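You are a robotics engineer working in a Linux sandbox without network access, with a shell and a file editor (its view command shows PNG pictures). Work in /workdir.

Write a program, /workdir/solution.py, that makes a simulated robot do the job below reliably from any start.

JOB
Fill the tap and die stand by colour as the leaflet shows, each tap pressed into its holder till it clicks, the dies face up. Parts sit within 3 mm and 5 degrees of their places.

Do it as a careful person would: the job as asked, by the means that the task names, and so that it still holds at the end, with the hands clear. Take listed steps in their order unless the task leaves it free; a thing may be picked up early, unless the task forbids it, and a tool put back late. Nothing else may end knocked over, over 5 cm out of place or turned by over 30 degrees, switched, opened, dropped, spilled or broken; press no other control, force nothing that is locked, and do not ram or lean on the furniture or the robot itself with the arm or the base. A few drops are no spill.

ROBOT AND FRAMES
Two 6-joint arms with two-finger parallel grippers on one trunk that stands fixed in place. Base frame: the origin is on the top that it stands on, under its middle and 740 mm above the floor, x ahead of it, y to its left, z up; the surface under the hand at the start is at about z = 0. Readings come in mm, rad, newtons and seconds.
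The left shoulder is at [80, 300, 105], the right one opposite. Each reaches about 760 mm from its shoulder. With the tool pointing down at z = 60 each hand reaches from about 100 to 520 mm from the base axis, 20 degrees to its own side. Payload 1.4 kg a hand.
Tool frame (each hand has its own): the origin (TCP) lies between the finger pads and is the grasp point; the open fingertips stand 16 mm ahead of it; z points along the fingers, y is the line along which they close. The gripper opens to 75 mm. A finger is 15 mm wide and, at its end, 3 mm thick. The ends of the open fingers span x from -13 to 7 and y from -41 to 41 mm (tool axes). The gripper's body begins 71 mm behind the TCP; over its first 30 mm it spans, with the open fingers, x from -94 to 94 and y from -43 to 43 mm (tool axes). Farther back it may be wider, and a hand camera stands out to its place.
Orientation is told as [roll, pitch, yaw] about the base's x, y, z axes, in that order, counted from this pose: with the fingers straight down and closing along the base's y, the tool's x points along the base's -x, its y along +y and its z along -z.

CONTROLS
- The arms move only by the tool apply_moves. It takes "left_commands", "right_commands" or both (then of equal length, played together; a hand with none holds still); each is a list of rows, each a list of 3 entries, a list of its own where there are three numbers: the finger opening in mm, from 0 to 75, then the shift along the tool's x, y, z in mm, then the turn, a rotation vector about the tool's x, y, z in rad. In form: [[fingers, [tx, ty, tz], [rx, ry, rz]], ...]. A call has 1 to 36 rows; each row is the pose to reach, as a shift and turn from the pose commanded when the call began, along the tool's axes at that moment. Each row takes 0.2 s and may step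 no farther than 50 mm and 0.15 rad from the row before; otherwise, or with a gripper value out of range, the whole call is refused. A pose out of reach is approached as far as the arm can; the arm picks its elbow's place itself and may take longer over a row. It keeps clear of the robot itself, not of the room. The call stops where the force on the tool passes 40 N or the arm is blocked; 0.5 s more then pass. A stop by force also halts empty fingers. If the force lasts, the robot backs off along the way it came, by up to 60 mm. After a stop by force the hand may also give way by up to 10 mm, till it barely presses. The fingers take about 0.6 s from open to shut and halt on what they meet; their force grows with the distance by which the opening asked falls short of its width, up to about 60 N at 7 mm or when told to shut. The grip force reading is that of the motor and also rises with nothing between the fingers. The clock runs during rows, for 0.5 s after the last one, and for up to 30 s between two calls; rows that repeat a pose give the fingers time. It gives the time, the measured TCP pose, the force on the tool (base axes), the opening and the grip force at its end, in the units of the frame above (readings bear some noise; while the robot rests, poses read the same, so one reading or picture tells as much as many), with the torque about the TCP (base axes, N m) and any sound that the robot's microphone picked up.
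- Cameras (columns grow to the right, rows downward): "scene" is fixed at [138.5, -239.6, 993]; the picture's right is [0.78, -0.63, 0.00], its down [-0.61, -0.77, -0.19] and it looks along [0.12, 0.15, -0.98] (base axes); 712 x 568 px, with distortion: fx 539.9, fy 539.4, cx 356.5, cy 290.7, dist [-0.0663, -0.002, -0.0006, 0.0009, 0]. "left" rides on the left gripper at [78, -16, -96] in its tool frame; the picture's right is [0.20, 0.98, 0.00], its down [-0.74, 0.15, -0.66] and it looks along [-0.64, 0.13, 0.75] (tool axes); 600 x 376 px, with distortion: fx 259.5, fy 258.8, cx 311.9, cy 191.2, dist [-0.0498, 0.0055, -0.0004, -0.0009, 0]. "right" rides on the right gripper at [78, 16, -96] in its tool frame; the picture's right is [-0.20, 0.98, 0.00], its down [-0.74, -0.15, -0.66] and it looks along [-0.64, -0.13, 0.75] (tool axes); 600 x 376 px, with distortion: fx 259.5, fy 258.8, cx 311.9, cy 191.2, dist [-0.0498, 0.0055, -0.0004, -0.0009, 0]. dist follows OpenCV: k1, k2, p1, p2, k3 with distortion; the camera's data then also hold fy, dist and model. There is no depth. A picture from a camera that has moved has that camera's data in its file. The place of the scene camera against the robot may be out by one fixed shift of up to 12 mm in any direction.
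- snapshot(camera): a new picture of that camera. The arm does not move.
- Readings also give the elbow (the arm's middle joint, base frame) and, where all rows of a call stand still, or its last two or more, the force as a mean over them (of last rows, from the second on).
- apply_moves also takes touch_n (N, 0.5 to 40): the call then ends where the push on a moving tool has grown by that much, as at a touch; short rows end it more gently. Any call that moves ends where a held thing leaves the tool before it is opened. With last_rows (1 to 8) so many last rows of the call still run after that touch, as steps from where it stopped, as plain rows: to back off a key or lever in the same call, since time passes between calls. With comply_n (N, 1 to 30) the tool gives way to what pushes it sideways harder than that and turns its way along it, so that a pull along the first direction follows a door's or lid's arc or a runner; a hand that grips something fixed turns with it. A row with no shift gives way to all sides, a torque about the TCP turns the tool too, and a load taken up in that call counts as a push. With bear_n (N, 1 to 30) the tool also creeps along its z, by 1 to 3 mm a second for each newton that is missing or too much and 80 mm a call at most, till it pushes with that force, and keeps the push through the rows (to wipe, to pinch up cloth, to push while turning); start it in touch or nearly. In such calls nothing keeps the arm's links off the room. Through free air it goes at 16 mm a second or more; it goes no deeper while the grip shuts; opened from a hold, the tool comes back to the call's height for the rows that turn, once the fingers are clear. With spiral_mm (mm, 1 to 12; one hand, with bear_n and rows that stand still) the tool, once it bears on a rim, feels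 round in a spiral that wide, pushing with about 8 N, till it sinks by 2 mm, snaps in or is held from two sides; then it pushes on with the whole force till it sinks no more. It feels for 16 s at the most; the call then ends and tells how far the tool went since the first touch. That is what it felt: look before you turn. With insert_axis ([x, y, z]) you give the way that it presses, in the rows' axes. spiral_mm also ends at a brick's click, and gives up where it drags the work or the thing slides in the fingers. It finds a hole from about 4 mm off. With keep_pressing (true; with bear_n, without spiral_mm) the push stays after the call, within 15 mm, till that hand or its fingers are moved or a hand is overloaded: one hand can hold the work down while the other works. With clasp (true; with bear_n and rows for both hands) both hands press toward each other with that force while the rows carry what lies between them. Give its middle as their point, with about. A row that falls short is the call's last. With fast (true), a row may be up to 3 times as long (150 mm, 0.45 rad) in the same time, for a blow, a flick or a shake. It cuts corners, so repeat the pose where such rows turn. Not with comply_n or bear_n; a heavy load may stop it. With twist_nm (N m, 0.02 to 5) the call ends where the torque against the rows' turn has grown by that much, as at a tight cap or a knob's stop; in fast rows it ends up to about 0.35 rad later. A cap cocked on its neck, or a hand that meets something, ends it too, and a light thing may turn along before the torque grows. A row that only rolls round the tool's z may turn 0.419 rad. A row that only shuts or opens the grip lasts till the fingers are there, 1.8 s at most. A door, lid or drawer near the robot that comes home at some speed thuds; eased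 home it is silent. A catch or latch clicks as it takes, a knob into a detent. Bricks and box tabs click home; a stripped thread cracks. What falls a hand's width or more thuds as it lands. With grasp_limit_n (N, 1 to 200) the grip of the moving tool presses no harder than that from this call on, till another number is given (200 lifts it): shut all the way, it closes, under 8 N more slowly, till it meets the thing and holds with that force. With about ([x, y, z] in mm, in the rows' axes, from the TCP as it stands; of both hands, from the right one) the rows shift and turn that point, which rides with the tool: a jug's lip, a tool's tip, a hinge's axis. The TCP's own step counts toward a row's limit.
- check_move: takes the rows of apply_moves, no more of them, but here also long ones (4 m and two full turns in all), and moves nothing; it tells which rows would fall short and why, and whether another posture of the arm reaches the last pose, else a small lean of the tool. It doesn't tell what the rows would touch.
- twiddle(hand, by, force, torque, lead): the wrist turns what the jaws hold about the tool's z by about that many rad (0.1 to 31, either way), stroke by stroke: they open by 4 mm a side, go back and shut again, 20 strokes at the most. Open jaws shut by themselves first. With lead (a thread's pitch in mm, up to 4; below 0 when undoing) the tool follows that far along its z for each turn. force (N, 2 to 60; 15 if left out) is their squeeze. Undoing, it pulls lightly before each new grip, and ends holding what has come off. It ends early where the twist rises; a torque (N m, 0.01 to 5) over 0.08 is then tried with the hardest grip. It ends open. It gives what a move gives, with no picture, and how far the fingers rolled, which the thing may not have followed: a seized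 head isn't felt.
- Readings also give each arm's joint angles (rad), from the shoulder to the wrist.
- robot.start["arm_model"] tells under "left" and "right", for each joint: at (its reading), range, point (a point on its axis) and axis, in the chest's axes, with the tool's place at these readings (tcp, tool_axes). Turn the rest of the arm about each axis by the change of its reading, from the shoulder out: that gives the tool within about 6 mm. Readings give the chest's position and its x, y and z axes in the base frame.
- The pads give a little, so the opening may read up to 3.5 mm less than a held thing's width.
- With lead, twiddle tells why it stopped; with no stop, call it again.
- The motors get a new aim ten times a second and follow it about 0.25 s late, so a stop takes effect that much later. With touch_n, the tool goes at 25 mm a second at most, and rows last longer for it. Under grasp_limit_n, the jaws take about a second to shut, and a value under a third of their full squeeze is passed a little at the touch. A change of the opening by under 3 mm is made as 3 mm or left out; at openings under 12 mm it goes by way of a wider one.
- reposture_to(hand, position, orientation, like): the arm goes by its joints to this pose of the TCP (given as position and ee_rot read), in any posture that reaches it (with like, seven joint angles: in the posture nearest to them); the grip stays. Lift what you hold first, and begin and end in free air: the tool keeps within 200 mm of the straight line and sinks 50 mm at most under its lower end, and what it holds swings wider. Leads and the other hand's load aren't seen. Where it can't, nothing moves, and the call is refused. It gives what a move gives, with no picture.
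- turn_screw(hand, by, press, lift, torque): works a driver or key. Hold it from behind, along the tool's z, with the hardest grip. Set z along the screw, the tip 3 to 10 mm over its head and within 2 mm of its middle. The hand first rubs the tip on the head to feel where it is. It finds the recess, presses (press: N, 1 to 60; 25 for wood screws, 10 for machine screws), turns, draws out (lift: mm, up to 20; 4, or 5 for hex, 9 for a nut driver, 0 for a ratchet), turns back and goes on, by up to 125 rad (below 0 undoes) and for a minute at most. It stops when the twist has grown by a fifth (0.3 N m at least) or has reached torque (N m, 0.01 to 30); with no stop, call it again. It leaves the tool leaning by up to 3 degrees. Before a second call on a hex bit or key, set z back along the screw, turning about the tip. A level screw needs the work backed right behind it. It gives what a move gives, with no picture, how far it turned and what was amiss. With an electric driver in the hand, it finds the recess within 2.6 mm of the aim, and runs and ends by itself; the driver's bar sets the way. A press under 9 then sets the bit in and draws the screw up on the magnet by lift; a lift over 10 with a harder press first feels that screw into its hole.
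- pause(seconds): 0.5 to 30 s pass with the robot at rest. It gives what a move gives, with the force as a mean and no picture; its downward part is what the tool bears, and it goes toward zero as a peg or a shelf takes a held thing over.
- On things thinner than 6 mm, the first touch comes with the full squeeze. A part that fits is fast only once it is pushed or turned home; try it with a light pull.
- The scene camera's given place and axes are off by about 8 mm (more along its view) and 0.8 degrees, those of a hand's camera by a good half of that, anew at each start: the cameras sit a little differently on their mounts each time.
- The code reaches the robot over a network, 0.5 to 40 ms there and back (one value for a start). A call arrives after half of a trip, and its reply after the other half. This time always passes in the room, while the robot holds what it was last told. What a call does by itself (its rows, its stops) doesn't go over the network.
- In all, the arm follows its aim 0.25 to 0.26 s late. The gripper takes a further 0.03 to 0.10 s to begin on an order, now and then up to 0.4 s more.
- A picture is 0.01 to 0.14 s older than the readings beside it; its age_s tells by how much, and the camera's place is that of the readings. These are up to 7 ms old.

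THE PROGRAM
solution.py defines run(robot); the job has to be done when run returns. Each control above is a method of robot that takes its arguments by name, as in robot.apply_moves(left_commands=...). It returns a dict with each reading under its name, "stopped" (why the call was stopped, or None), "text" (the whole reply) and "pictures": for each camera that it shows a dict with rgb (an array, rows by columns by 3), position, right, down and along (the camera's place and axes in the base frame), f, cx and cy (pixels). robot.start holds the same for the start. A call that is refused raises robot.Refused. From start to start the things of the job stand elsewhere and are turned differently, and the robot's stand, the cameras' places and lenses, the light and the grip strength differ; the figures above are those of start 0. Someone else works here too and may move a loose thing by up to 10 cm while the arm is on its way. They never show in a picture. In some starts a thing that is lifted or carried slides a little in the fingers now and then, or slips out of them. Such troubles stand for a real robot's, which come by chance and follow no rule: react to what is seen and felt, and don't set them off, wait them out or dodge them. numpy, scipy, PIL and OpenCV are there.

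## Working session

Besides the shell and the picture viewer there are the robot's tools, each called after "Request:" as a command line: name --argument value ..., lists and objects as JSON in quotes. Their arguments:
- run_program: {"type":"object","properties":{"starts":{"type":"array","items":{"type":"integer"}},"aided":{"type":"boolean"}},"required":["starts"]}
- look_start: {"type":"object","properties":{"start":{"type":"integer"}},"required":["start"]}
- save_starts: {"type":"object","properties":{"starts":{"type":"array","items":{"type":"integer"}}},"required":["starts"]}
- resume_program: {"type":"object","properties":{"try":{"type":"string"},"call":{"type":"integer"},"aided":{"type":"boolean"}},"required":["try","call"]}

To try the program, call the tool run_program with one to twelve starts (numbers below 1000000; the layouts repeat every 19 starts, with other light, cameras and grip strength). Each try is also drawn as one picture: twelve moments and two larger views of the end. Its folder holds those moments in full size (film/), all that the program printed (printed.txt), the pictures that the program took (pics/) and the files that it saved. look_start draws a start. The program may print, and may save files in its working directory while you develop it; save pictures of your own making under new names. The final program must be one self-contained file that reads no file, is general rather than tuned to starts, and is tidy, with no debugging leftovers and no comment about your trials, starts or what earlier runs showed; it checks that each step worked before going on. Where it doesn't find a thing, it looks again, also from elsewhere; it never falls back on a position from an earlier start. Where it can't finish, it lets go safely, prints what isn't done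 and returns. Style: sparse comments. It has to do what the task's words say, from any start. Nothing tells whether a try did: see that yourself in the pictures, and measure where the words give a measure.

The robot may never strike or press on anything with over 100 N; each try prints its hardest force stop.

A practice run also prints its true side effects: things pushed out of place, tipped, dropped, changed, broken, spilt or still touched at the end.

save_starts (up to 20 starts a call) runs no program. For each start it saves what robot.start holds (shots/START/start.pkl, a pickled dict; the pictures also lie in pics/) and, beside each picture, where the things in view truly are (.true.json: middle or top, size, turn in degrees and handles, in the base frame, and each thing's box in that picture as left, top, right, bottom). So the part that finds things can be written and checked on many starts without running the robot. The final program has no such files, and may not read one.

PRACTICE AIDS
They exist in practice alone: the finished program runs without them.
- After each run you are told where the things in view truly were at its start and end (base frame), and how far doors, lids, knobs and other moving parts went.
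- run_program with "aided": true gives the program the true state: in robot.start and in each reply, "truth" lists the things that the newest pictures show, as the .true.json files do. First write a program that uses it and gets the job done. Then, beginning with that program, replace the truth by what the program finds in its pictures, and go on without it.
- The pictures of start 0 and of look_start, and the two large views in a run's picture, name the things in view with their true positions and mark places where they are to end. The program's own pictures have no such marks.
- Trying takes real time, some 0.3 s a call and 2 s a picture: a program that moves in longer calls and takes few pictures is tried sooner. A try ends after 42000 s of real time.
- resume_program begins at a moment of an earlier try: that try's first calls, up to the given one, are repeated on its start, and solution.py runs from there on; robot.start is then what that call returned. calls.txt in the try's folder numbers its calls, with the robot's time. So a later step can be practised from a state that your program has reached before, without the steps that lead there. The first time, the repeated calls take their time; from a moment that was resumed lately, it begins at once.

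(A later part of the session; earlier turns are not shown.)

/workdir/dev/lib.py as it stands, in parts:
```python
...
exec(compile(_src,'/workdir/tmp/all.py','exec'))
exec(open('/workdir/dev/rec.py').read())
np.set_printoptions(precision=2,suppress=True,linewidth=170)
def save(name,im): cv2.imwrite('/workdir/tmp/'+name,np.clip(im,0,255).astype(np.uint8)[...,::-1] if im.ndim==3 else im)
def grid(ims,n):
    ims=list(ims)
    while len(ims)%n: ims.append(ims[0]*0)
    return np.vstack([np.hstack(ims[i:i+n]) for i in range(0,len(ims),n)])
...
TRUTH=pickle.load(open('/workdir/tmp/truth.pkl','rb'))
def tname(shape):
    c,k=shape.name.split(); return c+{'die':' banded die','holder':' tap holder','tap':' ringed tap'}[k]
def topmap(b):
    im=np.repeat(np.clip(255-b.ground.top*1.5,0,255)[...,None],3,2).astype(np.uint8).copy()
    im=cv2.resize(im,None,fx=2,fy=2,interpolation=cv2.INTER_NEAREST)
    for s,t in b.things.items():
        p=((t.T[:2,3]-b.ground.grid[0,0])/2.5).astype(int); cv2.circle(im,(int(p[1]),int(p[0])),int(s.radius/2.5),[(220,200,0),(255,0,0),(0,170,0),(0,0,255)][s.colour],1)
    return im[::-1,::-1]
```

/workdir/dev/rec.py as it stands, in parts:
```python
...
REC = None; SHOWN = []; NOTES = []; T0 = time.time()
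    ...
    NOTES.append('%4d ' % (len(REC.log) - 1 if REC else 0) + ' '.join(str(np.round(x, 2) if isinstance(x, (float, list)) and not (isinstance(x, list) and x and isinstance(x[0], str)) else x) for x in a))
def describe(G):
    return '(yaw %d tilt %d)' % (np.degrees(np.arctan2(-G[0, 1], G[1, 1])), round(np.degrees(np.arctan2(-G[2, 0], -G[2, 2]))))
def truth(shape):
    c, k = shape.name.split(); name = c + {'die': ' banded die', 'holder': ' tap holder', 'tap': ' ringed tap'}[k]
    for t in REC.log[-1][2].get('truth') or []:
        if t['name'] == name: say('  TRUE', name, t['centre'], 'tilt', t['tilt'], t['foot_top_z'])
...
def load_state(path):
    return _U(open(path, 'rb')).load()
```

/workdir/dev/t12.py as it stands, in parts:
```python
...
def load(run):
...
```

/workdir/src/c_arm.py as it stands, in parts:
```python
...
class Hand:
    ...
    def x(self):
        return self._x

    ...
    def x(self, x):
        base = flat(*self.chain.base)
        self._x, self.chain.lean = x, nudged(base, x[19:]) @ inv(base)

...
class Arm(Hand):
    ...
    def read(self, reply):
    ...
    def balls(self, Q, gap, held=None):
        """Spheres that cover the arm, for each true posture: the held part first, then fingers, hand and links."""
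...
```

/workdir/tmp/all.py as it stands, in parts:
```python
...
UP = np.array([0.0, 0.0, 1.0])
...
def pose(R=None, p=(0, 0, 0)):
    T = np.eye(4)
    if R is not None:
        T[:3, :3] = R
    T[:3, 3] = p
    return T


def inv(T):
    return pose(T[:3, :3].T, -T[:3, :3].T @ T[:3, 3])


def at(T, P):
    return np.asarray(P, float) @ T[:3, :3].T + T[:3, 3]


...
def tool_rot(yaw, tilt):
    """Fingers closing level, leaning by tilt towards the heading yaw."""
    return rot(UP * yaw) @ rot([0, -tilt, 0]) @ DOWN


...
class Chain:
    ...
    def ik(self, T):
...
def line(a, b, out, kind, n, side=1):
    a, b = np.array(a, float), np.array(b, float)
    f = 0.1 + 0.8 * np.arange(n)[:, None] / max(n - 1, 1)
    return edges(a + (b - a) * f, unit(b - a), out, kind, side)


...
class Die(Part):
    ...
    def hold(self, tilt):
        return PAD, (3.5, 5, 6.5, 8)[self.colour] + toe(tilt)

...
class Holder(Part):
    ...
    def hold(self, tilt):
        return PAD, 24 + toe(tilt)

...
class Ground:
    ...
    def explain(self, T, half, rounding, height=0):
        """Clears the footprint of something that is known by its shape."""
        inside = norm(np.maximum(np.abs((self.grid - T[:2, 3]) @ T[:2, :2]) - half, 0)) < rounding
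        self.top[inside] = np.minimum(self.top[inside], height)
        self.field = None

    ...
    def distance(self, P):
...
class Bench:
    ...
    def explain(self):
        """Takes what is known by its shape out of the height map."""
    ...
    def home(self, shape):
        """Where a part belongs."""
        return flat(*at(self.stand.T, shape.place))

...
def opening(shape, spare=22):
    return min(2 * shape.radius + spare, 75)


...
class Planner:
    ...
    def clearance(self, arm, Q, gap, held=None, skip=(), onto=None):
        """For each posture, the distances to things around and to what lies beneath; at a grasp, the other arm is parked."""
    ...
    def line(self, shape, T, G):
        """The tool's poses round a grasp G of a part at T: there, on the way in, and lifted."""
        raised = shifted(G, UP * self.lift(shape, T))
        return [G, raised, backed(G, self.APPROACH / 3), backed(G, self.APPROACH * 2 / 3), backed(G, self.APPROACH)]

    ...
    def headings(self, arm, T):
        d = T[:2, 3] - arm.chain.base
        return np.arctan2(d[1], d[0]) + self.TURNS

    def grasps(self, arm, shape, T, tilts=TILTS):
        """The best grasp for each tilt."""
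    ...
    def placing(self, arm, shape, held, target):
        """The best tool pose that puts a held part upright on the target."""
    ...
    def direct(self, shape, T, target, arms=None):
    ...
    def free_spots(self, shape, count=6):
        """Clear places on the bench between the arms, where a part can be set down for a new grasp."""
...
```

Request:
run_program --starts '[200,201,202,203]' --aided true

```text
start 200: the program ran to its end; ended at 219 s after 138 calls; force stops 0; side effects: none; picture: runs/015_start200/film.png
truly, at the start (base frame, mm): yellow tap holder middle [328.0, -430.0, 23.0], turned -158.0 degrees; yellow banded die middle [526.0, -21.0, 6.0], turned 164.0 degrees; red tap holder middle [585.0, -405.0, 23.0], turned -6.0 degrees; red banded die middle [299.0, 68.0, 7.0], turned -9.0 degrees; green tap holder middle [154.0, -330.0, 23.0], turned 20.0 degrees; green banded die middle [412.0, 89.0, 9.0], turned -102.0 degrees; blue tap holder middle [446.0, -428.0, 23.0], turned -121.0 degrees; blue banded die middle [211.0, 96.0, 11.0], turned 150.0 degrees; yellow ringed tap middle [402.0, 6.0, 49.0], turned -90.0 degrees; red ringed tap middle [272.0, 6.0, 54.0], turned -90.0 degrees; green ringed tap middle [467.0, 6.0, 61.0], turned -90.0 degrees; blue ringed tap middle [337.0, 6.0, 64.0], turned -90.0 degrees; knurled nut middle [357.0, 338.0, 86.0], turned -90.0 degrees; chaser middle [381.0, 359.0, 45.0], turned -45.0 degrees; pipe guide middle [357.0, 383.0, 77.0], turned -90.0 degrees; die head cover middle [357.0, 383.0, 71.0], turned -90.0 degrees
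truly, at the end (base frame, mm): yellow tap holder middle [328.0, -430.0, 23.0], turned -158.0 degrees; yellow banded die middle [348.0, -100.0, 27.0], turned -166.0 degrees; red tap holder middle [585.0, -405.0, 23.0], turned -6.0 degrees; red banded die middle [347.0, -165.0, 29.0], turned 1.0 degrees; green tap holder middle [154.0, -330.0, 23.0], turned 20.0 degrees; green banded die middle [347.0, -232.0, 31.0], turned -63.0 degrees; blue tap holder middle [446.0, -428.0, 23.0], turned -121.0 degrees; blue banded die middle [243.0, 78.0, 11.0], turned 151.0 degrees; yellow ringed tap middle [402.0, 6.0, 49.0], turned -90.0 degrees; red ringed tap middle [272.0, 6.0, 54.0], turned -90.0 degrees; green ringed tap middle [467.0, 6.0, 61.0], turned -90.0 degrees; blue ringed tap middle [337.0, 6.0, 64.0], turned -90.0 degrees; scrap tray middle [357.0, 211.0, 15.0], turned -90.0 degrees; draining block middle [370.0, 6.0, 14.0], turned -90.0 degrees; knurled nut middle [357.0, 338.0, 86.0], turned -90.0 degrees; chaser middle [381.0, 359.0, 45.0], turned -45.0 degrees
Traceback (most recent call last):
  File "solution.py", line 1823, in run
    Job(REC).work()
    ~~~~~~~~~~~~~^^
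  File "solution.py", line 1762, in work
    self.fill(shape)
    ~~~~~~~~~^^^^^^^
  File "solution.py", line 1734, in fill
    if shape not in bench.things and not self.search(shape, self.lost):
                                         ~~~~~~~~~~~^^^^^^^^^^^^^^^^^^
  File "solution.py", line 1468, in search
    say("  found", bench.things[shape].T[:3, 3], bench.log)  #D
    ~~~^^^^^^^^^^^^^^^^^^^^^^^^^^^^^^^^^^^^^^^^^^^^^^^^^^^^
  File "solution.py", line 1783, in say
    NOTES.append('%4d ' % (len(REC.log) - 1 if REC else 0) + ' '.join(str(np.round(x, 2) if isinstance(x, (float, list)) and not (isinstance(x, list) and x and isinstance(x[0], str)) else x) for x in a))
                                                             ~~~~~~~~^^^^^^^^^^^^^^^^^^^^^^^^^^^^^^^^^^^^^^^^^^^^^^^^^^^^^^^^^^^^^^^^^^^^^^^^^^^^^^^^^^^^^^^^^^^^^^^^^^^^^^^^^^^^^^^^^^^^^^^^^^^^^^^^^^^^^
  File "solution.py", line 1783, in <genexpr>
    NOTES.append('%4d ' % (len(REC.log) - 1 if REC else 0) + ' '.join(str(np.round(x, 2) if isinstance(x, (float, list)) and not (isinstance(x, list) and x and isinstance(x[0], str)) else x) for x in a))
                                                                          ~~~~~~~~^^^^^^
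ValueError: setting an array element with a sequence. The requested array has an inhomogeneous shape after 2 dimensions. The detected shape was (1, 2) + inhomogeneous part.

real time 235

start 201: the program ran to its end; ended at 156 s after 75 calls; force stops 0; side effects: none; picture: runs/015_start201/film.png
truly, at the start (base frame, mm): yellow tap holder middle [254.0, -361.0, 23.0], turned -48.0 degrees; yellow banded die middle [582.0, 79.0, 6.0], turned -24.0 degrees; red tap holder middle [480.0, -307.0, 23.0], turned -113.0 degrees; red banded die middle [302.0, 73.0, 7.0], turned -90.0 degrees; green tap holder middle [343.0, -440.0, 23.0], turned -101.0 degrees; green banded die middle [491.0, 96.0, 9.0], turned -64.0 degrees; blue tap holder middle [488.0, -433.0, 23.0], turned 98.0 degrees; blue banded die middle [155.0, 47.0, 11.0], turned 101.0 degrees; yellow ringed tap middle [402.0, 6.0, 49.0], turned -90.0 degrees; red ringed tap middle [272.0, 6.0, 54.0], turned -90.0 degrees; green ringed tap middle [467.0, 6.0, 61.0], turned -90.0 degrees; blue ringed tap middle [337.0, 6.0, 64.0], turned -90.0 degrees; knurled nut middle [357.0, 338.0, 86.0], turned -90.0 degrees; pipe guide middle [357.0, 383.0, 77.0], turned -90.0 degrees; die head cover middle [357.0, 383.0, 71.0], turned -90.0 degrees; chaser middle [381.0, 407.0, 45.0], turned 45.0 degrees
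truly, at the end (base frame, mm): yellow tap holder middle [254.0, -361.0, 23.0], turned -48.0 degrees; yellow banded die middle [666.0, 96.0, 6.0], turned -64.0 degrees; red tap holder middle [480.0, -307.0, 23.0], turned -113.0 degrees; red banded die middle [302.0, 73.0, 7.0], turned -90.0 degrees; green tap holder middle [343.0, -440.0, 23.0], turned -101.0 degrees; green banded die middle [491.0, 96.0, 9.0], turned -64.0 degrees; blue tap holder middle [488.0, -433.0, 23.0], turned 98.0 degrees; blue banded die middle [155.0, 47.0, 11.0], turned 101.0 degrees; yellow ringed tap middle [402.0, 6.0, 49.0], turned -90.0 degrees; red ringed tap middle [272.0, 6.0, 54.0], turned -90.0 degrees; green ringed tap middle [467.0, 6.0, 61.0], turned -90.0 degrees; blue ringed tap middle [337.0, 6.0, 64.0], turned -90.0 degrees; draining block middle [370.0, 6.0, 14.0], turned -90.0 degrees; scrap tray middle [357.0, 211.0, 15.0], turned -90.0 degrees; knurled nut middle [357.0, 338.0, 86.0], turned -90.0 degrees; chaser middle [333.0, 359.0, 45.0], turned -135.0 degrees
Traceback (most recent call last):
  File "solution.py", line 1823, in run
    Job(REC).work()
    ~~~~~~~~~~~~~^^
  File "solution.py", line 1762, in work
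    self.fill(shape)
    ~~~~~~~~~^^^^^^^
  File "solution.py", line 1734, in fill
    if shape not in bench.things and not self.search(shape, self.lost):
                                         ~~~~~~~~~~~^^^^^^^^^^^^^^^^^^
  File "solution.py", line 1468, in search
    say("  found", bench.things[shape].T[:3, 3], bench.log)  #D
    ~~~^^^^^^^^^^^^^^^^^^^^^^^^^^^^^^^^^^^^^^^^^^^^^^^^^^^^
  File "solution.py", line 1783, in say
    NOTES.append('%4d ' % (len(REC.log) - 1 if REC else 0) + ' '.join(str(np.round(x, 2) if isinstance(x, (float, list)) and not (isinstance(x, list) and x and isinstance(x[0], str)) else x) for x in a))
                                                             ~~~~~~~~^^^^^^^^^^^^^^^^^^^^^^^^^^^^^^^^^^^^^^^^^^^^^^^^^^^^^^^^^^^^^^^^^^^^^^^^^^^^^^^^^^^^^^^^^^^^^^^^^^^^^^^^^^^^^^^^^^^^^^^^^^^^^^^^^^^^^
  File "solution.py", line 1783, in <genexpr>
    NOTES.append('%4d ' % (len(REC.log) - 1 if REC else 0) + ' '.join(str(np.round(x, 2) if isinstance(x, (float, list)) and not (isinstance(x, list) and x and isinstance(x[0], str)) else x) for x in a))
                                                                          ~~~~~~~~^^^^^^
ValueError: setting an array element with a sequence. The requested array has an inhomogeneous shape after 2 dimensions. The detected shape was (2, 2) + inhomogeneous part.

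real time 177

start 202: the program ran to its end; ended at 670 s after 746 calls; force stops 0; side effects: tr die10 is still touched; picture: runs/015_start202/film.png
truly, at the start (base frame, mm): yellow tap holder middle [221.0, -611.0, 23.0], turned 133.0 degrees; yellow banded die middle [528.0, -105.0, 6.0], turned -128.0 degrees; red tap holder middle [484.0, -591.0, 23.0], turned 113.0 degrees; red banded die middle [286.0, -110.0, 7.0], turned 42.0 degrees; green tap holder middle [125.0, -453.0, 23.0], turned -135.0 degrees; green banded die middle [404.0, -111.0, 9.0], turned -94.0 degrees; blue tap holder middle [347.0, -615.0, 23.0], turned 85.0 degrees; blue banded die middle [149.0, -135.0, 11.0], turned -131.0 degrees; yellow ringed tap middle [400.0, -197.0, 49.0], turned -92.0 degrees; red ringed tap middle [270.0, -192.0, 54.0], turned -92.0 degrees; green ringed tap middle [465.0, -199.0, 61.0], turned -92.0 degrees; blue ringed tap middle [335.0, -194.0, 64.0], turned -92.0 degrees; knurled nut middle [357.0, 228.0, 86.0], turned -90.0 degrees; chaser middle [381.0, 207.0, 45.0], turned 45.0 degrees; pipe guide middle [357.0, 183.0, 77.0], turned -90.0 degrees; die head cover middle [357.0, 183.0, 71.0], turned -90.0 degrees
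truly, at the end (base frame, mm): yellow tap holder middle [221.0, -611.0, 23.0], turned 133.0 degrees; yellow banded die middle [348.0, -302.0, 63.0], turned 179.0 degrees; red tap holder middle [484.0, -591.0, 23.0], turned 113.0 degrees; red banded die middle [286.0, -110.0, 7.0], turned 42.0 degrees; green tap holder middle [125.0, -453.0, 23.0], turned -135.0 degrees; green banded die middle [404.0, -111.0, 9.0], turned -94.0 degrees; blue tap holder middle [347.0, -615.0, 23.0], turned 85.0 degrees; blue banded die middle [149.0, -135.0, 11.0], turned -131.0 degrees; yellow ringed tap middle [400.0, -197.0, 49.0], turned -92.0 degrees; red ringed tap middle [270.0, -192.0, 54.0], turned -92.0 degrees; green ringed tap middle [465.0, -199.0, 61.0], turned -92.0 degrees; blue ringed tap middle [335.0, -194.0, 64.0], turned -92.0 degrees; draining block middle [368.0, -196.0, 14.0], turned -92.0 degrees; knurled nut middle [357.0, 228.0, 86.0], turned -90.0 degrees; planet pin middle [250.0, 385.0, 36.0], turned -90.0 degrees; planet pin middle [250.0, 432.0, 36.0], turned -90.0 degrees
real time 689

start 203: the program ran to its end; ended at 302 s after 204 calls; force stops 0; side effects: none; picture: runs/015_start203/film.png
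truly, at the start (base frame, mm): yellow tap holder middle [334.0, -374.0, 23.0], turned 25.0 degrees; yellow banded die middle [526.0, 75.0, 6.0], turned -61.0 degrees; red tap holder middle [484.0, -220.0, 23.0], turned 6.0 degrees; red banded die middle [372.0, 81.0, 7.0], turned -126.0 degrees; green tap holder middle [245.0, -314.0, 23.0], turned 23.0 degrees; green banded die middle [448.0, 78.0, 9.0], turned -88.0 degrees; blue tap holder middle [492.0, -365.0, 23.0], turned -115.0 degrees; blue banded die middle [163.0, -25.0, 11.0], turned 43.0 degrees; yellow ringed tap middle [383.0, 9.0, 49.0], turned -89.0 degrees; red ringed tap middle [253.0, 8.0, 54.0], turned -89.0 degrees; green ringed tap middle [448.0, 10.0, 61.0], turned -89.0 degrees; blue ringed tap middle [318.0, 8.0, 64.0], turned -89.0 degrees; knurled nut middle [357.0, 338.0, 86.0], turned -90.0 degrees; pipe guide middle [357.0, 383.0, 77.0], turned -90.0 degrees; die head cover middle [357.0, 383.0, 71.0], turned -90.0 degrees; chaser middle [381.0, 407.0, 45.0], turned 45.0 degrees
truly, at the end (base frame, mm): yellow tap holder middle [407.0, -100.0, 29.0], turned 131.0 degrees; yellow banded die middle [346.0, -100.0, 27.0], turned -65.0 degrees; red tap holder middle [458.0, -206.0, 23.0], turned -12.0 degrees; red banded die middle [347.0, -165.0, 29.0], turned -151.0 degrees; green tap holder middle [245.0, -314.0, 23.0], turned 23.0 degrees; green banded die middle [347.0, -232.0, 31.0], turned -159.0 degrees; blue tap holder middle [492.0, -365.0, 23.0], turned -115.0 degrees; blue banded die middle [347.0, -304.0, 33.0], turned 31.0 degrees; yellow ringed tap middle [383.0, 9.0, 49.0], turned -89.0 degrees; red ringed tap middle [253.0, 8.0, 54.0], turned -89.0 degrees; green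 ringed tap middle [448.0, 10.0, 61.0], turned -89.0 degrees; blue ringed tap middle [318.0, 8.0, 64.0], turned -89.0 degrees; knurled nut middle [357.0, 338.0, 86.0], turned -90.0 degrees; pipe guide middle [357.0, 383.0, 77.0], turned -90.0 degrees; die head cover middle [357.0, 383.0, 71.0], turned -90.0 degrees; scrap tray middle [357.0, 211.0, 15.0], turned -90.0 degrees
Traceback (most recent call last):
  File "solution.py", line 1823, in run
    Job(REC).work()
    ~~~~~~~~~~~~~^^
  File "solution.py", line 1762, in work
    self.fill(shape)
    ~~~~~~~~~^^^^^^^
  File "solution.py", line 1734, in fill
    if shape not in bench.things and not self.search(shape, self.lost):
                                         ~~~~~~~~~~~^^^^^^^^^^^^^^^^^^
  File "solution.py", line 1468, in search
    say("  found", bench.things[shape].T[:3, 3], bench.log)  #D
    ~~~^^^^^^^^^^^^^^^^^^^^^^^^^^^^^^^^^^^^^^^^^^^^^^^^^^^^
  File "solution.py", line 1783, in say
    NOTES.append('%4d ' % (len(REC.log) - 1 if REC else 0) + ' '.join(str(np.round(x, 2) if isinstance(x, (float, list)) and not (isinstance(x, list) and x and isinstance(x[0], str)) else x) for x in a))
                                                             ~~~~~~~~^^^^^^^^^^^^^^^^^^^^^^^^^^^^^^^^^^^^^^^^^^^^^^^^^^^^^^^^^^^^^^^^^^^^^^^^^^^^^^^^^^^^^^^^^^^^^^^^^^^^^^^^^^^^^^^^^^^^^^^^^^^^^^^^^^^^^
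  File "solution.py", line 1783, in <genexpr>
    NOTES.append('%4d ' % (len(REC.log) - 1 if REC else 0) + ' '.join(str(np.round(x, 2) if isinstance(x, (float, list)) and not (isinstance(x, list) and x and isinstance(x[0], str)) else x) for x in a))
                                                                          ~~~~~~~~^^^^^^
ValueError: setting an array element with a sequence. The requested array has an inhomogeneous shape after 2 dimensions. The detected shape was (1, 2) + inhomogeneous part.

real time 311
```

```bash
cd /workdir; python3 - <<'E'
s=open('dev/rec.py').read()
a=s.index("    NOTES.append('%4d '"); b=s.index("def describe")
s=s[:a]+"    NOTES.append('%4d ' % (len(REC.log) - 1 if REC else 0) + ' '.join(str(round(x, 2) if isinstance(x, float) else x) for x in a))\n"+s[b:]
open('dev/rec.py','w').write(s)
E
python3 dev/sum.py 015; sed -n 1,75p runs/015_start202/notes.txt | cut -c1-150
```

```text
42 yd r7/20 c45.7 m3 l1  S0.97/0.7/0.7; 69 rd l-69/34 c8.5 m3 l1  S0.99/0.2/0.7; 97 gd r0/20 c6.4 m3 l1  111 SLID 1.0 50 [ 0.1 -0.2 4.7] [ 0.2 -66.3 -0.4] S0.96/0.0/0.4; 125 bd r70/10 c2.7 m0 l0  135 REMARK stopped in row 5 (right hand): the held thing left the tool 135 SNAG the arm was stopped say(" found", bench.things[shape].T[:3, 3], bench.log) #D
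42 yd r12/45 c49.7 m0 l0  54 SNAG the grasp missed; 54 yd r12/45 c46.0 m0 l0  56 SNAG the part is not where it was say(" found", bench.things[shape].T[:3, 3], bench.log) #D
== 015_start202 real time 689
42 yd r23/34 c38.4 m147 l56  102 SLID 0.96 44 [-1.2 -0.3 1.1] [ -2.8 -138.6 1.4] 141 SNAG the part does not go in 240 SNAG the part does not go in 349 SNAG the part does not go in 460 SNAG the part does not go in 557 SNAG the part does not go in 649 SNAG the part does not go in 652 SLID 0.92 42 [-1.7 -0.2 0.3] [ -0.5 -111. 0.2] 652 SNAG the part has turned in the fingers 745 SNAG the part does not go in
42 yd l-38/20 c5.9 m3 l1  S1.0/0.4/0.9; 71 rd l-35/27 c7.0 m3 l1  S1.0/0.1/0.7; 98 gd l-90/27 c10.4 m0 l0  ; 114 gd r52/0 c2.9 m4 l1  S1.0/0.6/0.8; 143 bd r58/20 c4.1 m2 l1  S0.98/0.2/0.5; 163 yh r-76/10 c4.2 m3 l1  174 SLID 0.78 43 [1.7 0.1 3.1] [ 1.1 9. -0. ] S0.6/0.7/0.4; 190 rh r10/10 c3.3 m0 l0  201 REMARK stopped in row 6 (right hand): the held thing left the tool 201 SNAG the arm was stopped say(" found", bench.things[shape].T[:3, 3], bench.log) #D
  42 yellow die right (yaw 23 tilt 34) 38.4 [ 334.8 -296.3   22. ]
  45   spot 0.97 68 [-0.8  0.1 -1.1]
  47   spot 0.94 66 [-1.1  2.7 -0. ]
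  49     pulse [ 1.   1.8 -1.5] [ 0.   4.4  0.  -8.4 -6.8  0. ] [-3.  10.4 -7.2 -4.4 -3.5 -1.4]
  50     pulse [-1.6  1.7  1. ] [  0.    0.    0.    0.  -12.1   0. ] [ -1.2   0.   -0.2  -0.7 -10.8   0.3]
  50   at grasp [ 0.5  0.9 -1.1]
  51   spot 0.87 61 [-0.7  1.7  0.5]
  52   gap 28.9 50.2
  53   in hand 0.89 39 [-0.  -0.1 -0.2] [ 7.8 -6.8 -5.3]
  56   in hand 0.89 40 [-0.  -0.3 -0. ] [ 3.3 -0.7 -2.4]
  56   stand 0.68 115 [ 0.6 -0.4 -0. ]
  56   ERR [12.8 -3.7 -1.2] rim [ 335.4 -296.7   26. ]
  56   miss [ 5.3 -0.9  0. ] -7.26 tilt 0.8
  58     pulse [1.8 0.3 0.4] [ 0.  -4.1  0.  -8.   0.   0. ] [-1.5 -6.3 -1.2 -6.6 -3.9 -2.5]
  59   in hand 0.88 39 [ 0.  -0.2 -0. ] [ 0.7  0.7 -0.6]
  59   stand 0.67 116 [ 0.6  0.3 -0. ]
  59   ERR [12.6 -4.4 -0.3] rim [ 335.5 -295.9   26. ]
  59   miss [0.5 0.8 0. ] -0.3 tilt 0.3
  60     pulse [ 0.5  0.8 -0.1] [ 0.   0.   0.  -2.4 -3.8  0. ] [-0.6  1.7 -0.7 -3.2 -3.9 -0.2]
  61   in hand 0.9 40 [-0.  -0.2  0. ] [ 0.8  1.  -0.7]
  61   stand 0.7 121 [ 0.5  0.2 -0.1]
  61   ERR [11.8 -5.1 -0.4] rim [ 335.5 -296.    25.9]
  61   miss [-0.3  0.1  0. ] -0.48 tilt 0.4
  62   lower -5 [ 0.1  0.  -0.9]
  63   lower -9 [-0.1  0.3 -1.1]
  64   lower -12 [-0.  -0.2 -1.5]
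  67   in hand 0.9 41 [-0.  -0.1 -0. ] [  2.  -13.4  -1.5]
  67   stand 0.71 119 [0.6 0.3 0.1]
  67   ERR [12.1 -5.2 -0.8] rim [ 335.5 -295.9   26.1]
  67   miss [1.5 0.2 0. ] -1.64 tilt 1.7
  68     pulse [ 1.5  0.2 -0.3] [ 0.   6.3  0.  -6.5  0.   0. ] [-0.6  9.4  1.4 -4.3  0.1  0.1]
  69     pulse [0.8 0.3 0.2] [ 0.   0.   0.  -3.5 -1.1  0. ] [-0.2  0.  -0.1 -1.7 -2.   0.5]
  70   in hand 0.89 40 [ 0.  -0.2 -0.1] [  2.6 -13.2  -1.9]
  70   stand 0.69 116 [ 0.6  0.3 -0. ]
  70   ERR [12.6 -5.4 -0.6] rim [ 335.5 -295.9   26. ]
  70   miss [ 0.5 -0.2  0. ] 0.39 tilt 2.0
  71   lower -5 [-0.1  0.4 -0.8]
  72   lower -9 [-0.2  0.7 -1.1]
  73   lower -12 [-0.2  0.7 -1.1]
  76   in hand 0.9 41 [ 0.1 -0.1 -0.2] [ -0.4 -17.    0.1]
  76   stand 0.71 118 [0.6 0.4 0.2]
  76   ERR [12.7 -5.5 -0.7] rim [ 335.5 -295.8   26.2]
  76   miss [-0.1  0.8  0. ] -1.51 tilt 3.6
  78     pulse [ 2.1  1.6 -0.4] [ 0.   6.9  0.  -9.3 -7.3  0. ] [ -2.6  11.1   0.2 -14.5  -4.5  -1.8]
  79     pulse [-1.   1.2 -0. ] [ 0.   0.   0.   4.6 -7.1  0. ] [ -2.8  -0.1   0.5   2.9 -11.2  -1.5]
  80   in hand 0.9 41 [ 0.  -0.1 -0.2] [  0.8 -18.   -0.8]
  80   stand 0.68 113 [ 0.1 -1.1 -0.2]
  80   ERR [12.4 -3.1 -0.6] rim [ 334.8 -297.4   25.8]
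  80   miss [-0.8 -1.7  0. ] 0.22 tilt 0.7
  81     pulse [-0.8 -1.7  0. ] [0.  0.  0.  3.6 8.3 0. ] [ 0.8  0.1 -0.1  2.8  4.7  1.2]
  82     pulse [-0.3 -1.   0.1] [0.  0.  0.  0.  5.3 0. ] [ 2.6  0.6 -0.4 -0.1  1.2  0.6]
  83     pulse [-0.4 -1.5  0.1] [0.  0.  0.  1.8 7.8 0. ] [ 1.1  0.2 -0.2  3.8  7.7 -0.7]
  84   in hand 0.9 40 [ 0.  -0.1 -0.1] [  0.5 -17.2  -0.5]
  84   stand 0.7 118 [ 0.6 -0.3 -0.2]
  84   ERR [12.3 -3.7 -0.7] rim [ 335.4 -296.7   25.8]
  84   miss [0.7 0.5 0. ] 0.19 tilt 0.7
  85   lower -5 [-0.9  0.3 -0.9]
  86   lower -9 [-0.7 -0.  -1.2]
  87   lower -12 [-0.5 -0.2 -1.4]
  90   in hand 0.9 41 [ 0.  -0.1 -0.2] [ -0.1 -17.9  -0.1]
  90   stand 0.7 118 [ 0.6 -0.9  0.3]
  90   ERR [12.1 -3.3 -0.7] rim [ 335.2 -297.4   26.3]
  90   miss [ 2.2 -0.3  0. ] -0.37 tilt 2.8
  92     pulse [ 0.9  0.5 -0.3] [ 0.   5.5  0.  -3.7 -2.4  0. ] [ 0.3  4.6 -0.4 -8.7 -3.3 -0.9]
  93     pulse [-1.2 -0.3 -0.3] [0.  0.  0.  5.2 1.1 0. ] [0.7 0.4 0.4 4.6 1.2 0.1]
  94   in hand 0.92 42 [ 0.1 -0.1 -0.2] [  0.3 -18.   -0.5]
  94   stand 0.72 122 [ 0.6  0.5 -0.1]
  94   ERR [12.6 -5.  -0.4] rim [ 335.6 -295.8   25.9]
  94   miss [0.2 1.7 0. ] -1.53 tilt 0.3
  95     pulse [ 0.2  1.7 -0.3] [ 0.   3.8  0.   0.  -8.9  0. ] [ 0.4  9.2  0.   0.5 -8.4  0.3]
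  96   in hand 0.92 42 [ 0.1 -0.1 -0.2] [  1.4 -18.1  -1.1]
  96   stand 0.7 118 [0.6 0.5 0.1]
  96   ERR [12.3 -5.5 -0.8] rim [ 335.6 -295.6   26.1]
  96   miss [0.2 0.2 0. ] 1.29 tilt 0.9
  97   lower -5 [ 1.  -0.  -0.2]
```

```bash
cd /workdir; export OMP_NUM_THREADS=1 OPENBLAS_NUM_THREADS=1; cat dev/t28.py; python3 dev/t28.py 015_start202 56 61; grep -n "" runs/015_start201/notes.txt | head -24 | cut -c1-150; grep -B12 -A3 "left the tool" runs/015_start20[03]/notes.txt | cut -c1-170 | grep -v pulse
```

```text
exec(open('/workdir/dev/lib.py').read())
run=sys.argv[1]; calls=[int(a) for a in sys.argv[2:]]
log=pickle.load(open(f'/workdir/runs/{run}/log.pkl','rb')); shown=pickle.load(open(f'/workdir/runs/{run}/shown.pkl','rb'))
S={s.name:s for s in [k(c) for k in (Die,Holder,Tap) for c in range(4)]+[Stand()]}
ims=[]
for c in calls:
    v=View(list(log[c][2]['pictures'].values())[0]); its=[]
    for n,tag,T,items in shown:
        if n==c: v.T=T; its+=[(S[a],b) for a,b in items]
    im=overlay(v,its,s=1).copy(); cv2.putText(im,str(c),(5,20),0,0.6,(255,255,0),2); ims.append(cv2.resize(im,(600,376)))
save('a.png',grid(ims,min(3,len(ims))))
1:  42 yellow die right (yaw 12 tilt 45) 49.7 [344.1 -99.7  22. ]
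2:  45   spot 0.97 68 [-4.   3.5 -0.2]
3:  47   spot 0.9 63 [-0.1 -0.   0. ]
4:  49     pulse [ 1.6 -1.6 -7.5] [  0.    0.   25.9 -27.   11.7   0. ] [ 1.6 -0.8  0.5 -0.2  7.6  1.5]
5:  50     pulse [ 1.6 -1.3 -8.2] [  0.    0.   28.1 -29.5  10.4   0. ] [ 0.8  0.9 -0.2  0.5  9.1  0.4]
6:  50   at grasp [ 3.9 -0.5  5.3]
7:  51   spot 0.82 57 [ 0.3  0.1 -0.1]
8:  52   gap 0.0 28.1
9:  54 SNAG the grasp missed
10:  54   TRUE yellow banded die [666.  96.   6.] tilt 0 [ 0. 11.]
11:  54 yellow die right (yaw 12 tilt 45) 46.0 [344.5 -99.6  22. ]
12:  56   spot 0.04 3 [ -1.8 -21.    0.2]
13:  56 SNAG the part is not where it was
14:  56   TRUE yellow banded die [666.  96.   6.] tilt 0 [ 0. 11.]
15:  75 Traceback (most recent call last):
16:  File "solution.py", line 1823, in run
17:    Job(REC).work()
18:    ~~~~~~~~~~~~~^^
19:  File "solution.py", line 1762, in work
20:    self.fill(shape)
21:    ~~~~~~~~~^^^^^^^
22:  File "solution.py", line 1734, in fill
23:    if shape not in bench.things and not self.search(shape, self.lost):
24:                                         ~~~~~~~~~~~^^^^^^^^^^^^^^^^^^
runs/015_start200/notes.txt- 119   miss [ 0.4 -0.5  0. ] 0.1 tilt 0.6
runs/015_start200/notes.txt- 120   lower -5 [ 0.6  0.1 -4.4]
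runs/015_start200/notes.txt- 121   lower -9 [ 0.6 -0.  -4.8]
runs/015_start200/notes.txt- 124   TRUE green banded die [ 347. -232.   31.] tilt 0 [22. 40.]
runs/015_start200/notes.txt- 125   seated? green die 0.96 62 1.0 0.0 0.4
runs/015_start200/notes.txt- 125 blue die right (yaw 70 tilt 10) 2.7 [ 336.1 -305.4   22. ]
runs/015_start200/notes.txt- 127   spot 1.0 62 [-1.   0.7 -1.6]
runs/015_start200/notes.txt- 129   spot 0.97 61 [-1.6  1.  -1. ]
runs/015_start200/notes.txt- 130   at grasp [1.4 0.2 0.6]
runs/015_start200/notes.txt- 131   spot 0.89 57 [-1.4  1.1 -0.7]
runs/015_start200/notes.txt- 132   gap 54.0 51.5
runs/015_start200/notes.txt- 133   in hand 0.98 48 [ 0.2 -0.4 -0.1] [ 3.4 -0.3 -0.8]
runs/015_start200/notes.txt: 135 REMARK stopped in row 5 (right hand): the held thing left the tool; the commanded pose is now the measured one ['stopped in row 5 (right 
runs/015_start200/notes.txt- 135 SNAG the arm was stopped
runs/015_start200/notes.txt- 135   TRUE blue banded die [243.  78.  11.] tilt 0 [ 0. 22.]
runs/015_start200/notes.txt- 138 Traceback (most recent call last):
--
runs/015_start203/notes.txt- 185   sink 19 [  0.9  -0.4 -18.6] [1.8 1.6 2.3] False
runs/015_start203/notes.txt- 186   sink 24 [  0.    0.9 -18.8] [2.1 2.2 2.8] False
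runs/015_start203/notes.txt- 189   TRUE yellow tap holder [ 407. -100.   29.] tilt 0 [ 6. 52.]
runs/015_start203/notes.txt- 190   seated? yellow holder 0.6 50 0.88 0.7 0.4
runs/015_start203/notes.txt- 190 red holder right (yaw 10 tilt 10) 3.3 [ 397.6 -167.5    6. ]
runs/015_start203/notes.txt- 192   spot 0.9 85 [-0.2  1.7  0.4]
runs/015_start203/notes.txt- 194   spot 0.91 82 [0.5 1.7 0.2]
runs/015_start203/notes.txt- 196   at grasp [ 0.8 -0.4  1.1]
runs/015_start203/notes.txt- 197   spot 0.83 73 [-0.2  2.6  0.6]
runs/015_start203/notes.txt- 198   gap 37.3 51.4
runs/015_start203/notes.txt- 199   in hand 0.7 37 [-0.2  0.2  0.2] [-7.2 -1.1  1.3]
runs/015_start203/notes.txt: 201 REMARK stopped in row 6 (right hand): the held thing left the tool; the commanded pose is now the measured one ['stopped in row 6 (right 
runs/015_start203/notes.txt- 201 SNAG the arm was stopped
runs/015_start203/notes.txt- 201   TRUE red tap holder [ 458. -206.   23.] tilt 0 [ 0. 46.]
runs/015_start203/notes.txt- 204 Traceback (most recent call last):
```

View /workdir/tmp/a.png

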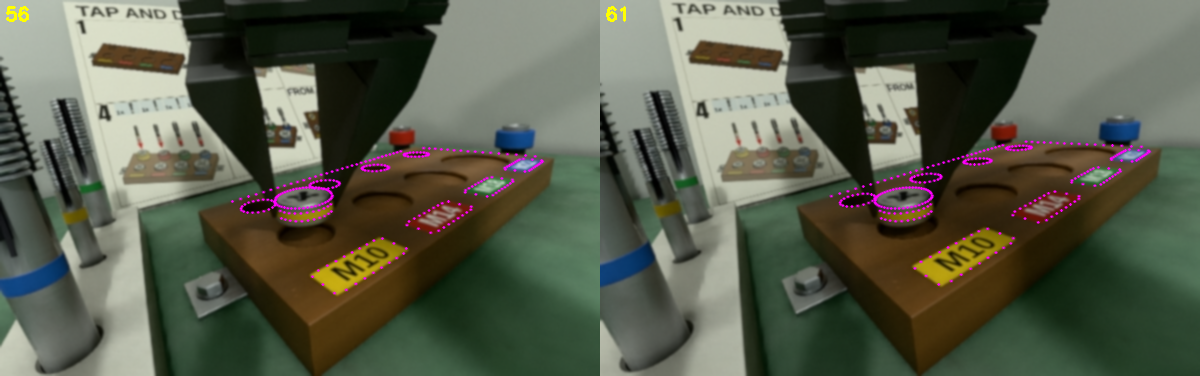

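```bash
cd /workdir; export OMP_NUM_THREADS=1 OPENBLAS_NUM_THREADS=1; cat > dev/t32.py <<'E'
exec(open('/workdir/dev/lib.py').read())
for run in ('015_start200','015_start201','015_start202'):
    job=load_state(f'/workdir/runs/{run}/state_42.pkl'); b=job.bench; p=job.planner; s=b.shapes[0]; b.explain()
    T=b.things[s].T; tr=TRUTH[int(run[-3:])%19]
    print(run,T[:3,3],'err',np.array([b.things[x].T[:2,3]-tr[tname(x)]['centre'][:2] for x in b.shapes if x in b.things]).round(0).tolist())
    for arm in b.arms:
        print(' ',arm.side,[(describe(G),round(c,1),round(p.placing(arm,s,inv(G)@T,b.home(s))[0],1)) for c,G in p.grasps(arm,s,T)])
    print('  spots',[(x[:2,3],round(p.direct(s,x,b.home(s)).cost,1)) for x in p.free_spots(s)])
log=pickle.load(open('/workdir/runs/015_start201/log.pkl','rb'))
for i in range(44,53):
    if log[i][0]=='apply_moves': r=log[i][2]; print(i,r['right_position'],r['right_force'],r['right_joint angles'])
E
python3 dev/t32.py; python3 dev/t28.py 015_start201 45 47 51
```

```text
015_start200 [517.31 -22.7    0.  ] err [[-9.0, -2.0], [-9.0, -1.0], [-9.0, -2.0], [-10.0, -0.0], [-11.0, -2.0], [-10.0, -3.0], [-11.0, -1.0], [-10.0, -3.0], [-10.0, -2.0], [-10.0, -1.0], [-9.0, -2.0], [-10.0, -1.0]]
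  right [('(yaw 7 tilt 20)', np.float64(41.3), np.float64(4.4)), ('(yaw 103 tilt 50)', np.float64(46.0), np.float64(13.5))]
  left []
  spots [(array([120., -75.]), np.float64(4.4)), (array([135.,   0.]), np.float64(4.4)), (array([105.,  60.]), np.float64(6.4)), (array([180., -90.]), np.float64(4.4)), (array([ 210., -135.]), np.float64(4.4)), (array([ 90., 120.]), np.float64(7.9))]
015_start201 [580.15  79.47   0.  ] err [[-2.0, 0.0], [-2.0, 1.0], [-2.0, 1.0], [-3.0, 1.0], [-4.0, 0.0], [-2.0, -1.0], [-3.0, 0.0], [-2.0, -1.0], [-3.0, 0.0], [-3.0, 1.0], [-2.0, -0.0], [-3.0, 0.0]]
  right [('(yaw 12 tilt 45)', np.float64(38.2), np.float64(11.5)), ('(yaw 12 tilt 50)', np.float64(39.6), np.float64(14.0))]
  left []
  spots [(array([120., -60.]), np.float64(4.4)), (array([165., -90.]), np.float64(4.4)), (array([ 210., -120.]), np.float64(4.4)), (array([210., 135.]), np.float64(5.0)), (array([  90., -105.]), np.float64(4.5)), (array([165., -30.]), np.float64(4.4))]
015_start202 [514.47 -98.99   0.  ] err [[-14.0, 6.0], [-14.0, 4.0], [-14.0, 5.0], [-14.0, 3.0], [-9.0, 1.0], [-9.0, 4.0], [-11.0, 2.0], [-9.0, 3.0], [-205.0, -385.0], [-12.0, 4.0], [-12.0, 5.0], [-12.0, 4.0]]
  right [('(yaw 131 tilt -30)', np.float64(7.0), np.float64(inf)), ('(yaw 131 tilt -20)', np.float64(4.8), np.float64(inf)), ('(yaw 131 tilt -10)', np.float64(6.6), np.float64(inf)), ('(yaw 23 tilt 20)', np.float64(1.3), np.float64(41.7)), ('(yaw 23 tilt 27)', np.float64(1.4), np.float64(39.0)), ('(yaw 23 tilt 34)', np.float64(1.5), np.float64(36.9)), ('(yaw -48 tilt 40)', np.float64(4.6), np.float64(35.5)), ('(yaw -48 tilt 45)', np.float64(7.6), np.float64(39.1)), ('(yaw -48 tilt 50)', np.float64(42.5), np.float64(44.6))]
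  left [('(yaw -53 tilt 34)', np.float64(2.5), np.float64(inf)), ('(yaw -53 tilt 40)', np.float64(9.0), np.float64(inf)), ('(yaw -65 tilt 45)', np.float64(30.5), np.float64(inf)), ('(yaw -65 tilt 50)', np.float64(39.6), np.float64(inf))]
  spots [(array([180.,  15.]), np.float64(37.4)), (array([135., -15.]), np.float64(37.4)), (array([135.,  45.]), np.float64(38.1)), (array([195., -45.]), np.float64(38.1)), (array([180.,  75.]), np.float64(37.3)), (array([105.,  90.]), np.float64(37.7))]
44 [554.1, 72.1, 64.2] [-5.1, -4.4, -1.1] [0.712, 0.925, 0.0, 0.892, 0.56, 1.925, 0.405]
46 [564.3, 77.2, 35.3] [-5.0, -4.2, -0.9] [0.709, 1.04, 0.0, 0.777, 0.588, 1.925, 0.396]
48 [573.0, 80.9, 28.7] [-4.9, -3.9, -0.5] [0.702, 1.103, 0.0, 0.686, 0.611, 1.915, 0.391]
49 [573.0, 80.7, 29.1] [0.8, 1.3, 1.9] [0.703, 1.101, 0.0, 0.686, 0.611, 1.923, 0.393]
50 [573.2, 79.8, 29.0] [-0.3, -1.1, 1.6] [0.703, 1.103, 0.0, 0.686, 0.611, 1.932, 0.393]
52 [574.2, 79.1, 29.3] [0.9, 0.9, 0.4] [0.705, 1.103, 0.0, 0.686, 0.607, 1.939, 0.393]
```

View /workdir/tmp/a.png

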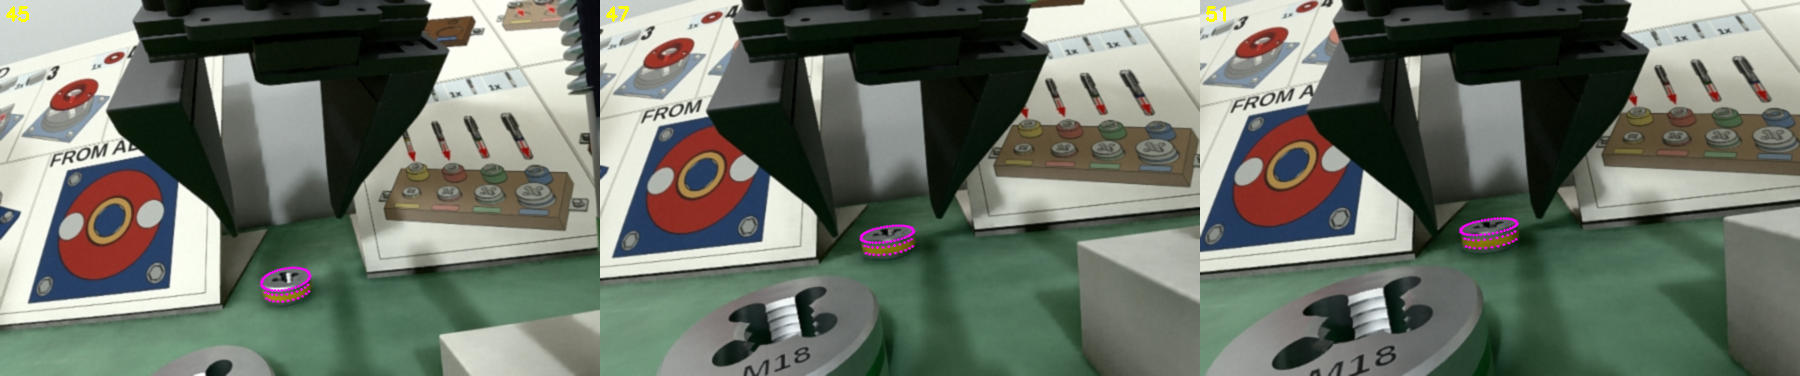

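```bash
cd /workdir; export OMP_NUM_THREADS=1 OPENBLAS_NUM_THREADS=1; cat > dev/t33.py <<'E'
exec(open('/workdir/dev/lib.py').read())
ims=[]
for run in ('015_start200','015_start201','015_start202'):
    job=load_state(f'/workdir/runs/{run}/state_42.pkl'); b=job.bench; p=job.planner; s=b.shapes[0]; b.explain()
    T=b.things[s].T; arm=b.arms[1]; ims.append(topmap(b))
    for tilt in np.radians([20,27,34,40]):
        pad,z=s.hold(tilt); out=[]
        for yaw in p.headings(arm,T)[:7]:
            R=tool_rot(yaw,tilt); G=pose(R,at(T,UP*z)-R@pad); Q=[arm.chain.ik(x) for x in p.line(s,T,G)]
            if any(q is None for q in Q): out.append('-'); continue
            Q=np.array(Q); C,r=arm.balls(Q,opening(s)); g=b.ground.distance(C)-r; near,below=p.clearance(arm,Q,opening(s),None,[s],'table')
            i=np.unravel_index(g.argmin(),g.shape)
            out.append('m%.2f n%d b%d g%d@%s'%(min(map(arm.chain.margin,Q)),near.min(),below.min(),g.min(),C[i].round().astype(int).tolist()))
        if run[-1]!='2': print(run,round(np.degrees(tilt)),out[:5])
save('a.png',grid(ims,3))
E
python3 dev/t33.py
```

```text
015_start200 20 ['-', '-', '-', '-', '-']
015_start200 27 ['m0.65 n-11 b18 g28@[542, -4, 31]', 'm0.63 n-15 b18 g32@[537, 0, 31]', 'm0.62 n-8 b18 g25@[545, -10, 31]', 'm0.56 n-5 b18 g38@[532, 4, 31]', 'm0.55 n-13 b18 g23@[547, -16, 31]']
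015_start200 34 ['m0.94 n-15 b18 g31@[539, -3, 33]', 'm0.91 n-17 b18 g35@[535, 1, 33]', 'm0.91 n-18 b18 g27@[543, -8, 33]', 'm0.83 n-16 b18 g38@[392, -14, 56]', 'm0.83 n-19 b18 g25@[546, -13, 33]']
015_start200 40 ['m1.16 n-18 b18 g32@[538, -3, 21]', 'm1.13 n-23 b18 g37@[533, 1, 21]', 'm1.13 n-28 b18 g29@[541, -8, 21]', 'm1.05 n-20 b18 g26@[387, -13, 43]', 'm1.05 n-17 b18 g26@[544, -11, 33]']
015_start201 20 ['-', '-', '-', '-', '-']
015_start201 27 ['m0.62 n-11 b18 g-11@[578, 123, 98]', 'm0.60 n-10 b18 g-10@[576, 120, 84]', 'm0.60 n-15 b18 g-15@[580, 127, 77]', 'm0.52 n-9 b18 g-9@[598, 119, 100]', 'm0.52 n-19 b18 g-19@[568, 127, 127]']
015_start201 34 ['m0.92 n-14 b18 g-14@[576, 124, 83]', 'm0.89 n-9 b18 g-9@[581, 119, 92]', 'm0.89 n-14 b18 g-14@[578, 128, 95]', 'm0.81 n-9 b18 g-9@[586, 119, 102]', 'm0.81 n-19 b18 g-19@[570, 125, 96]']
015_start201 40 ['m1.14 n-11 b18 g-11@[581, 121, 91]', 'm1.12 n-8 b18 g-8@[585, 118, 102]', 'm1.12 n-15 b18 g-15@[579, 128, 80]', 'm1.03 n-7 b18 g-7@[577, 118, 102]', 'm1.03 n-18 b18 g-18@[564, 132, 92]']
```

View /workdir/tmp/a.png

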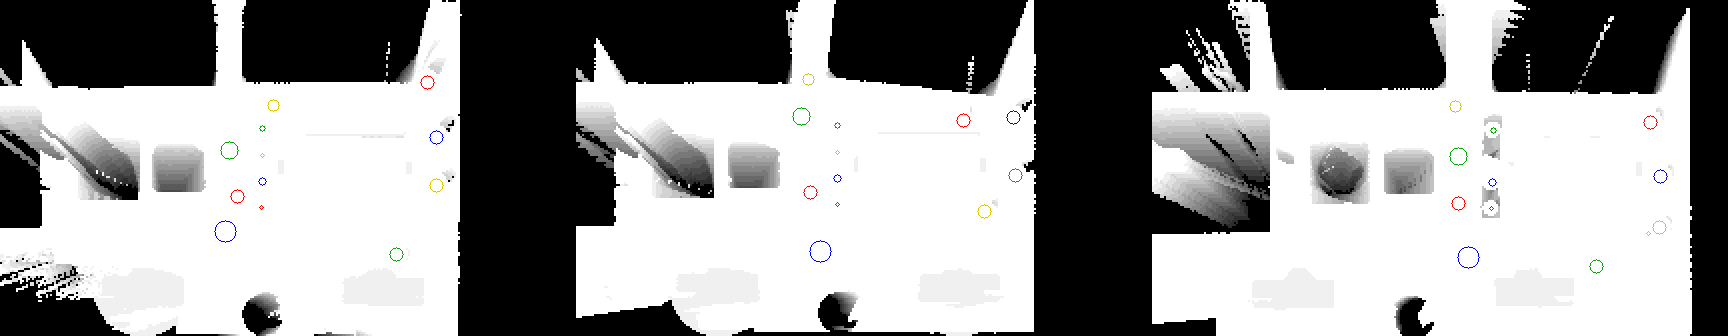

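```bash
cd /workdir; python3 - <<'E'
import pickle,collections,json,glob
T=pickle.load(open('tmp/truth.pkl','rb'))
c=collections.Counter(n for s in T for n in T[s] if not any(k in n for k in('banded','holder','ringed')))
print(c)
for s in (0,10,11,12,17):
    print(s,[(n,t['centre'],t['size'],t['yaw']) for n,t in T[s].items() if any(k in n for k in('leaflet','stand','tray','block'))])
log=pickle.load(open('runs/015_start201/log.pkl','rb'))
D={}
for n,k,r in log:
    for t in r.get('truth') or []: D.setdefault(t['name'],(t['centre'],t['size'],t['yaw']))
print({k:v for k,v in D.items() if not any(x in k for x in('banded','holder','ringed'))})
E
cat dev/t20.py | head -40
```

```text
Counter({'knurled nut': 19, 'pipe guide': 18, 'chaser': 17, 'die head cover': 13, 'scrap tray': 10, 'draining block': 2, 'die head leaflet': 1, 'tap set leaflet': 1})
0 [('scrap tray', [357.0, 261.0, 15.0], [130.0, 100.0, 30.0], -90.0)]
10 []
11 [('scrap tray', [357.0, 211.0, 15.0], [130.0, 100.0, 30.0], -90.0)]
12 [('draining block', [368.0, -196.0, 14.0], [48.0, 249.0, 27.0], -92.0)]
17 []
{'knurled nut': ([357.0, 338.0, 86.0], [29.0, 29.0, 40.0], -90.0), 'pipe guide': ([357.0, 383.0, 77.0], [50.0, 50.0, 28.0], -90.0), 'die head cover': ([357.0, 383.0, 71.0], [115.0, 116.0, 21.0], -90.0), 'chaser': ([381.0, 407.0, 45.0], [36.0, 14.0, 30.0], 45.0), 'scrap tray': ([357.0, 211.0, 15.0], [130.0, 100.0, 30.0], -90.0), 'tap set leaflet': ([658.0, -190.0, 133.0], [420.0, 193.0, 265.0], -96.0), 'draining block': ([370.0, 6.0, 14.0], [48.0, 249.0, 27.0], -90.0), 'die head leaflet': ([666.0, 328.0, 133.0], [420.0, 193.0, 265.0], -90.0)}
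from lib import *
def desc(G): 
    return '(yaw %d tilt %d)'%(np.degrees(np.arctan2(-G[0,1],G[1,1])),round(np.degrees(np.arctan2(-G[2,0],-G[2,2]))))
def one(n):
    b=pickle.load(open(f'/workdir/tmp/b{n}.pkl','rb')); p=Planner(b); out=f'{n}: '
    for s in b.shapes:
        t=time.time(); m=p.choose(s)
        if m is None: out+=f'{s.name} NONE; '
        else:
            out+=f'{s.name[0]}{s.name.split()[1][0]} {m.arm.side[0]}{desc(m.grasp)} {m.cost:.1f}'
            if not b.on_stand(m.target[:3,3]): out+=f' via {m.target[:2,3]}'
            r=p.route(m.arm,m.arm.chain.ik(backed(m.grasp,45)),opening(s)); out+=f' r{None if r is None else len(r)}/{p.worst:.0f} {time.time()-t:.0f}s; '
        b.things[s]=Thing(s,b.home(s))
    return out
if __name__=='__main__':
    import multiprocessing as mp
    print('\n'.join(mp.Pool(2).map(one,[95,96,101,102,105,112])))
```

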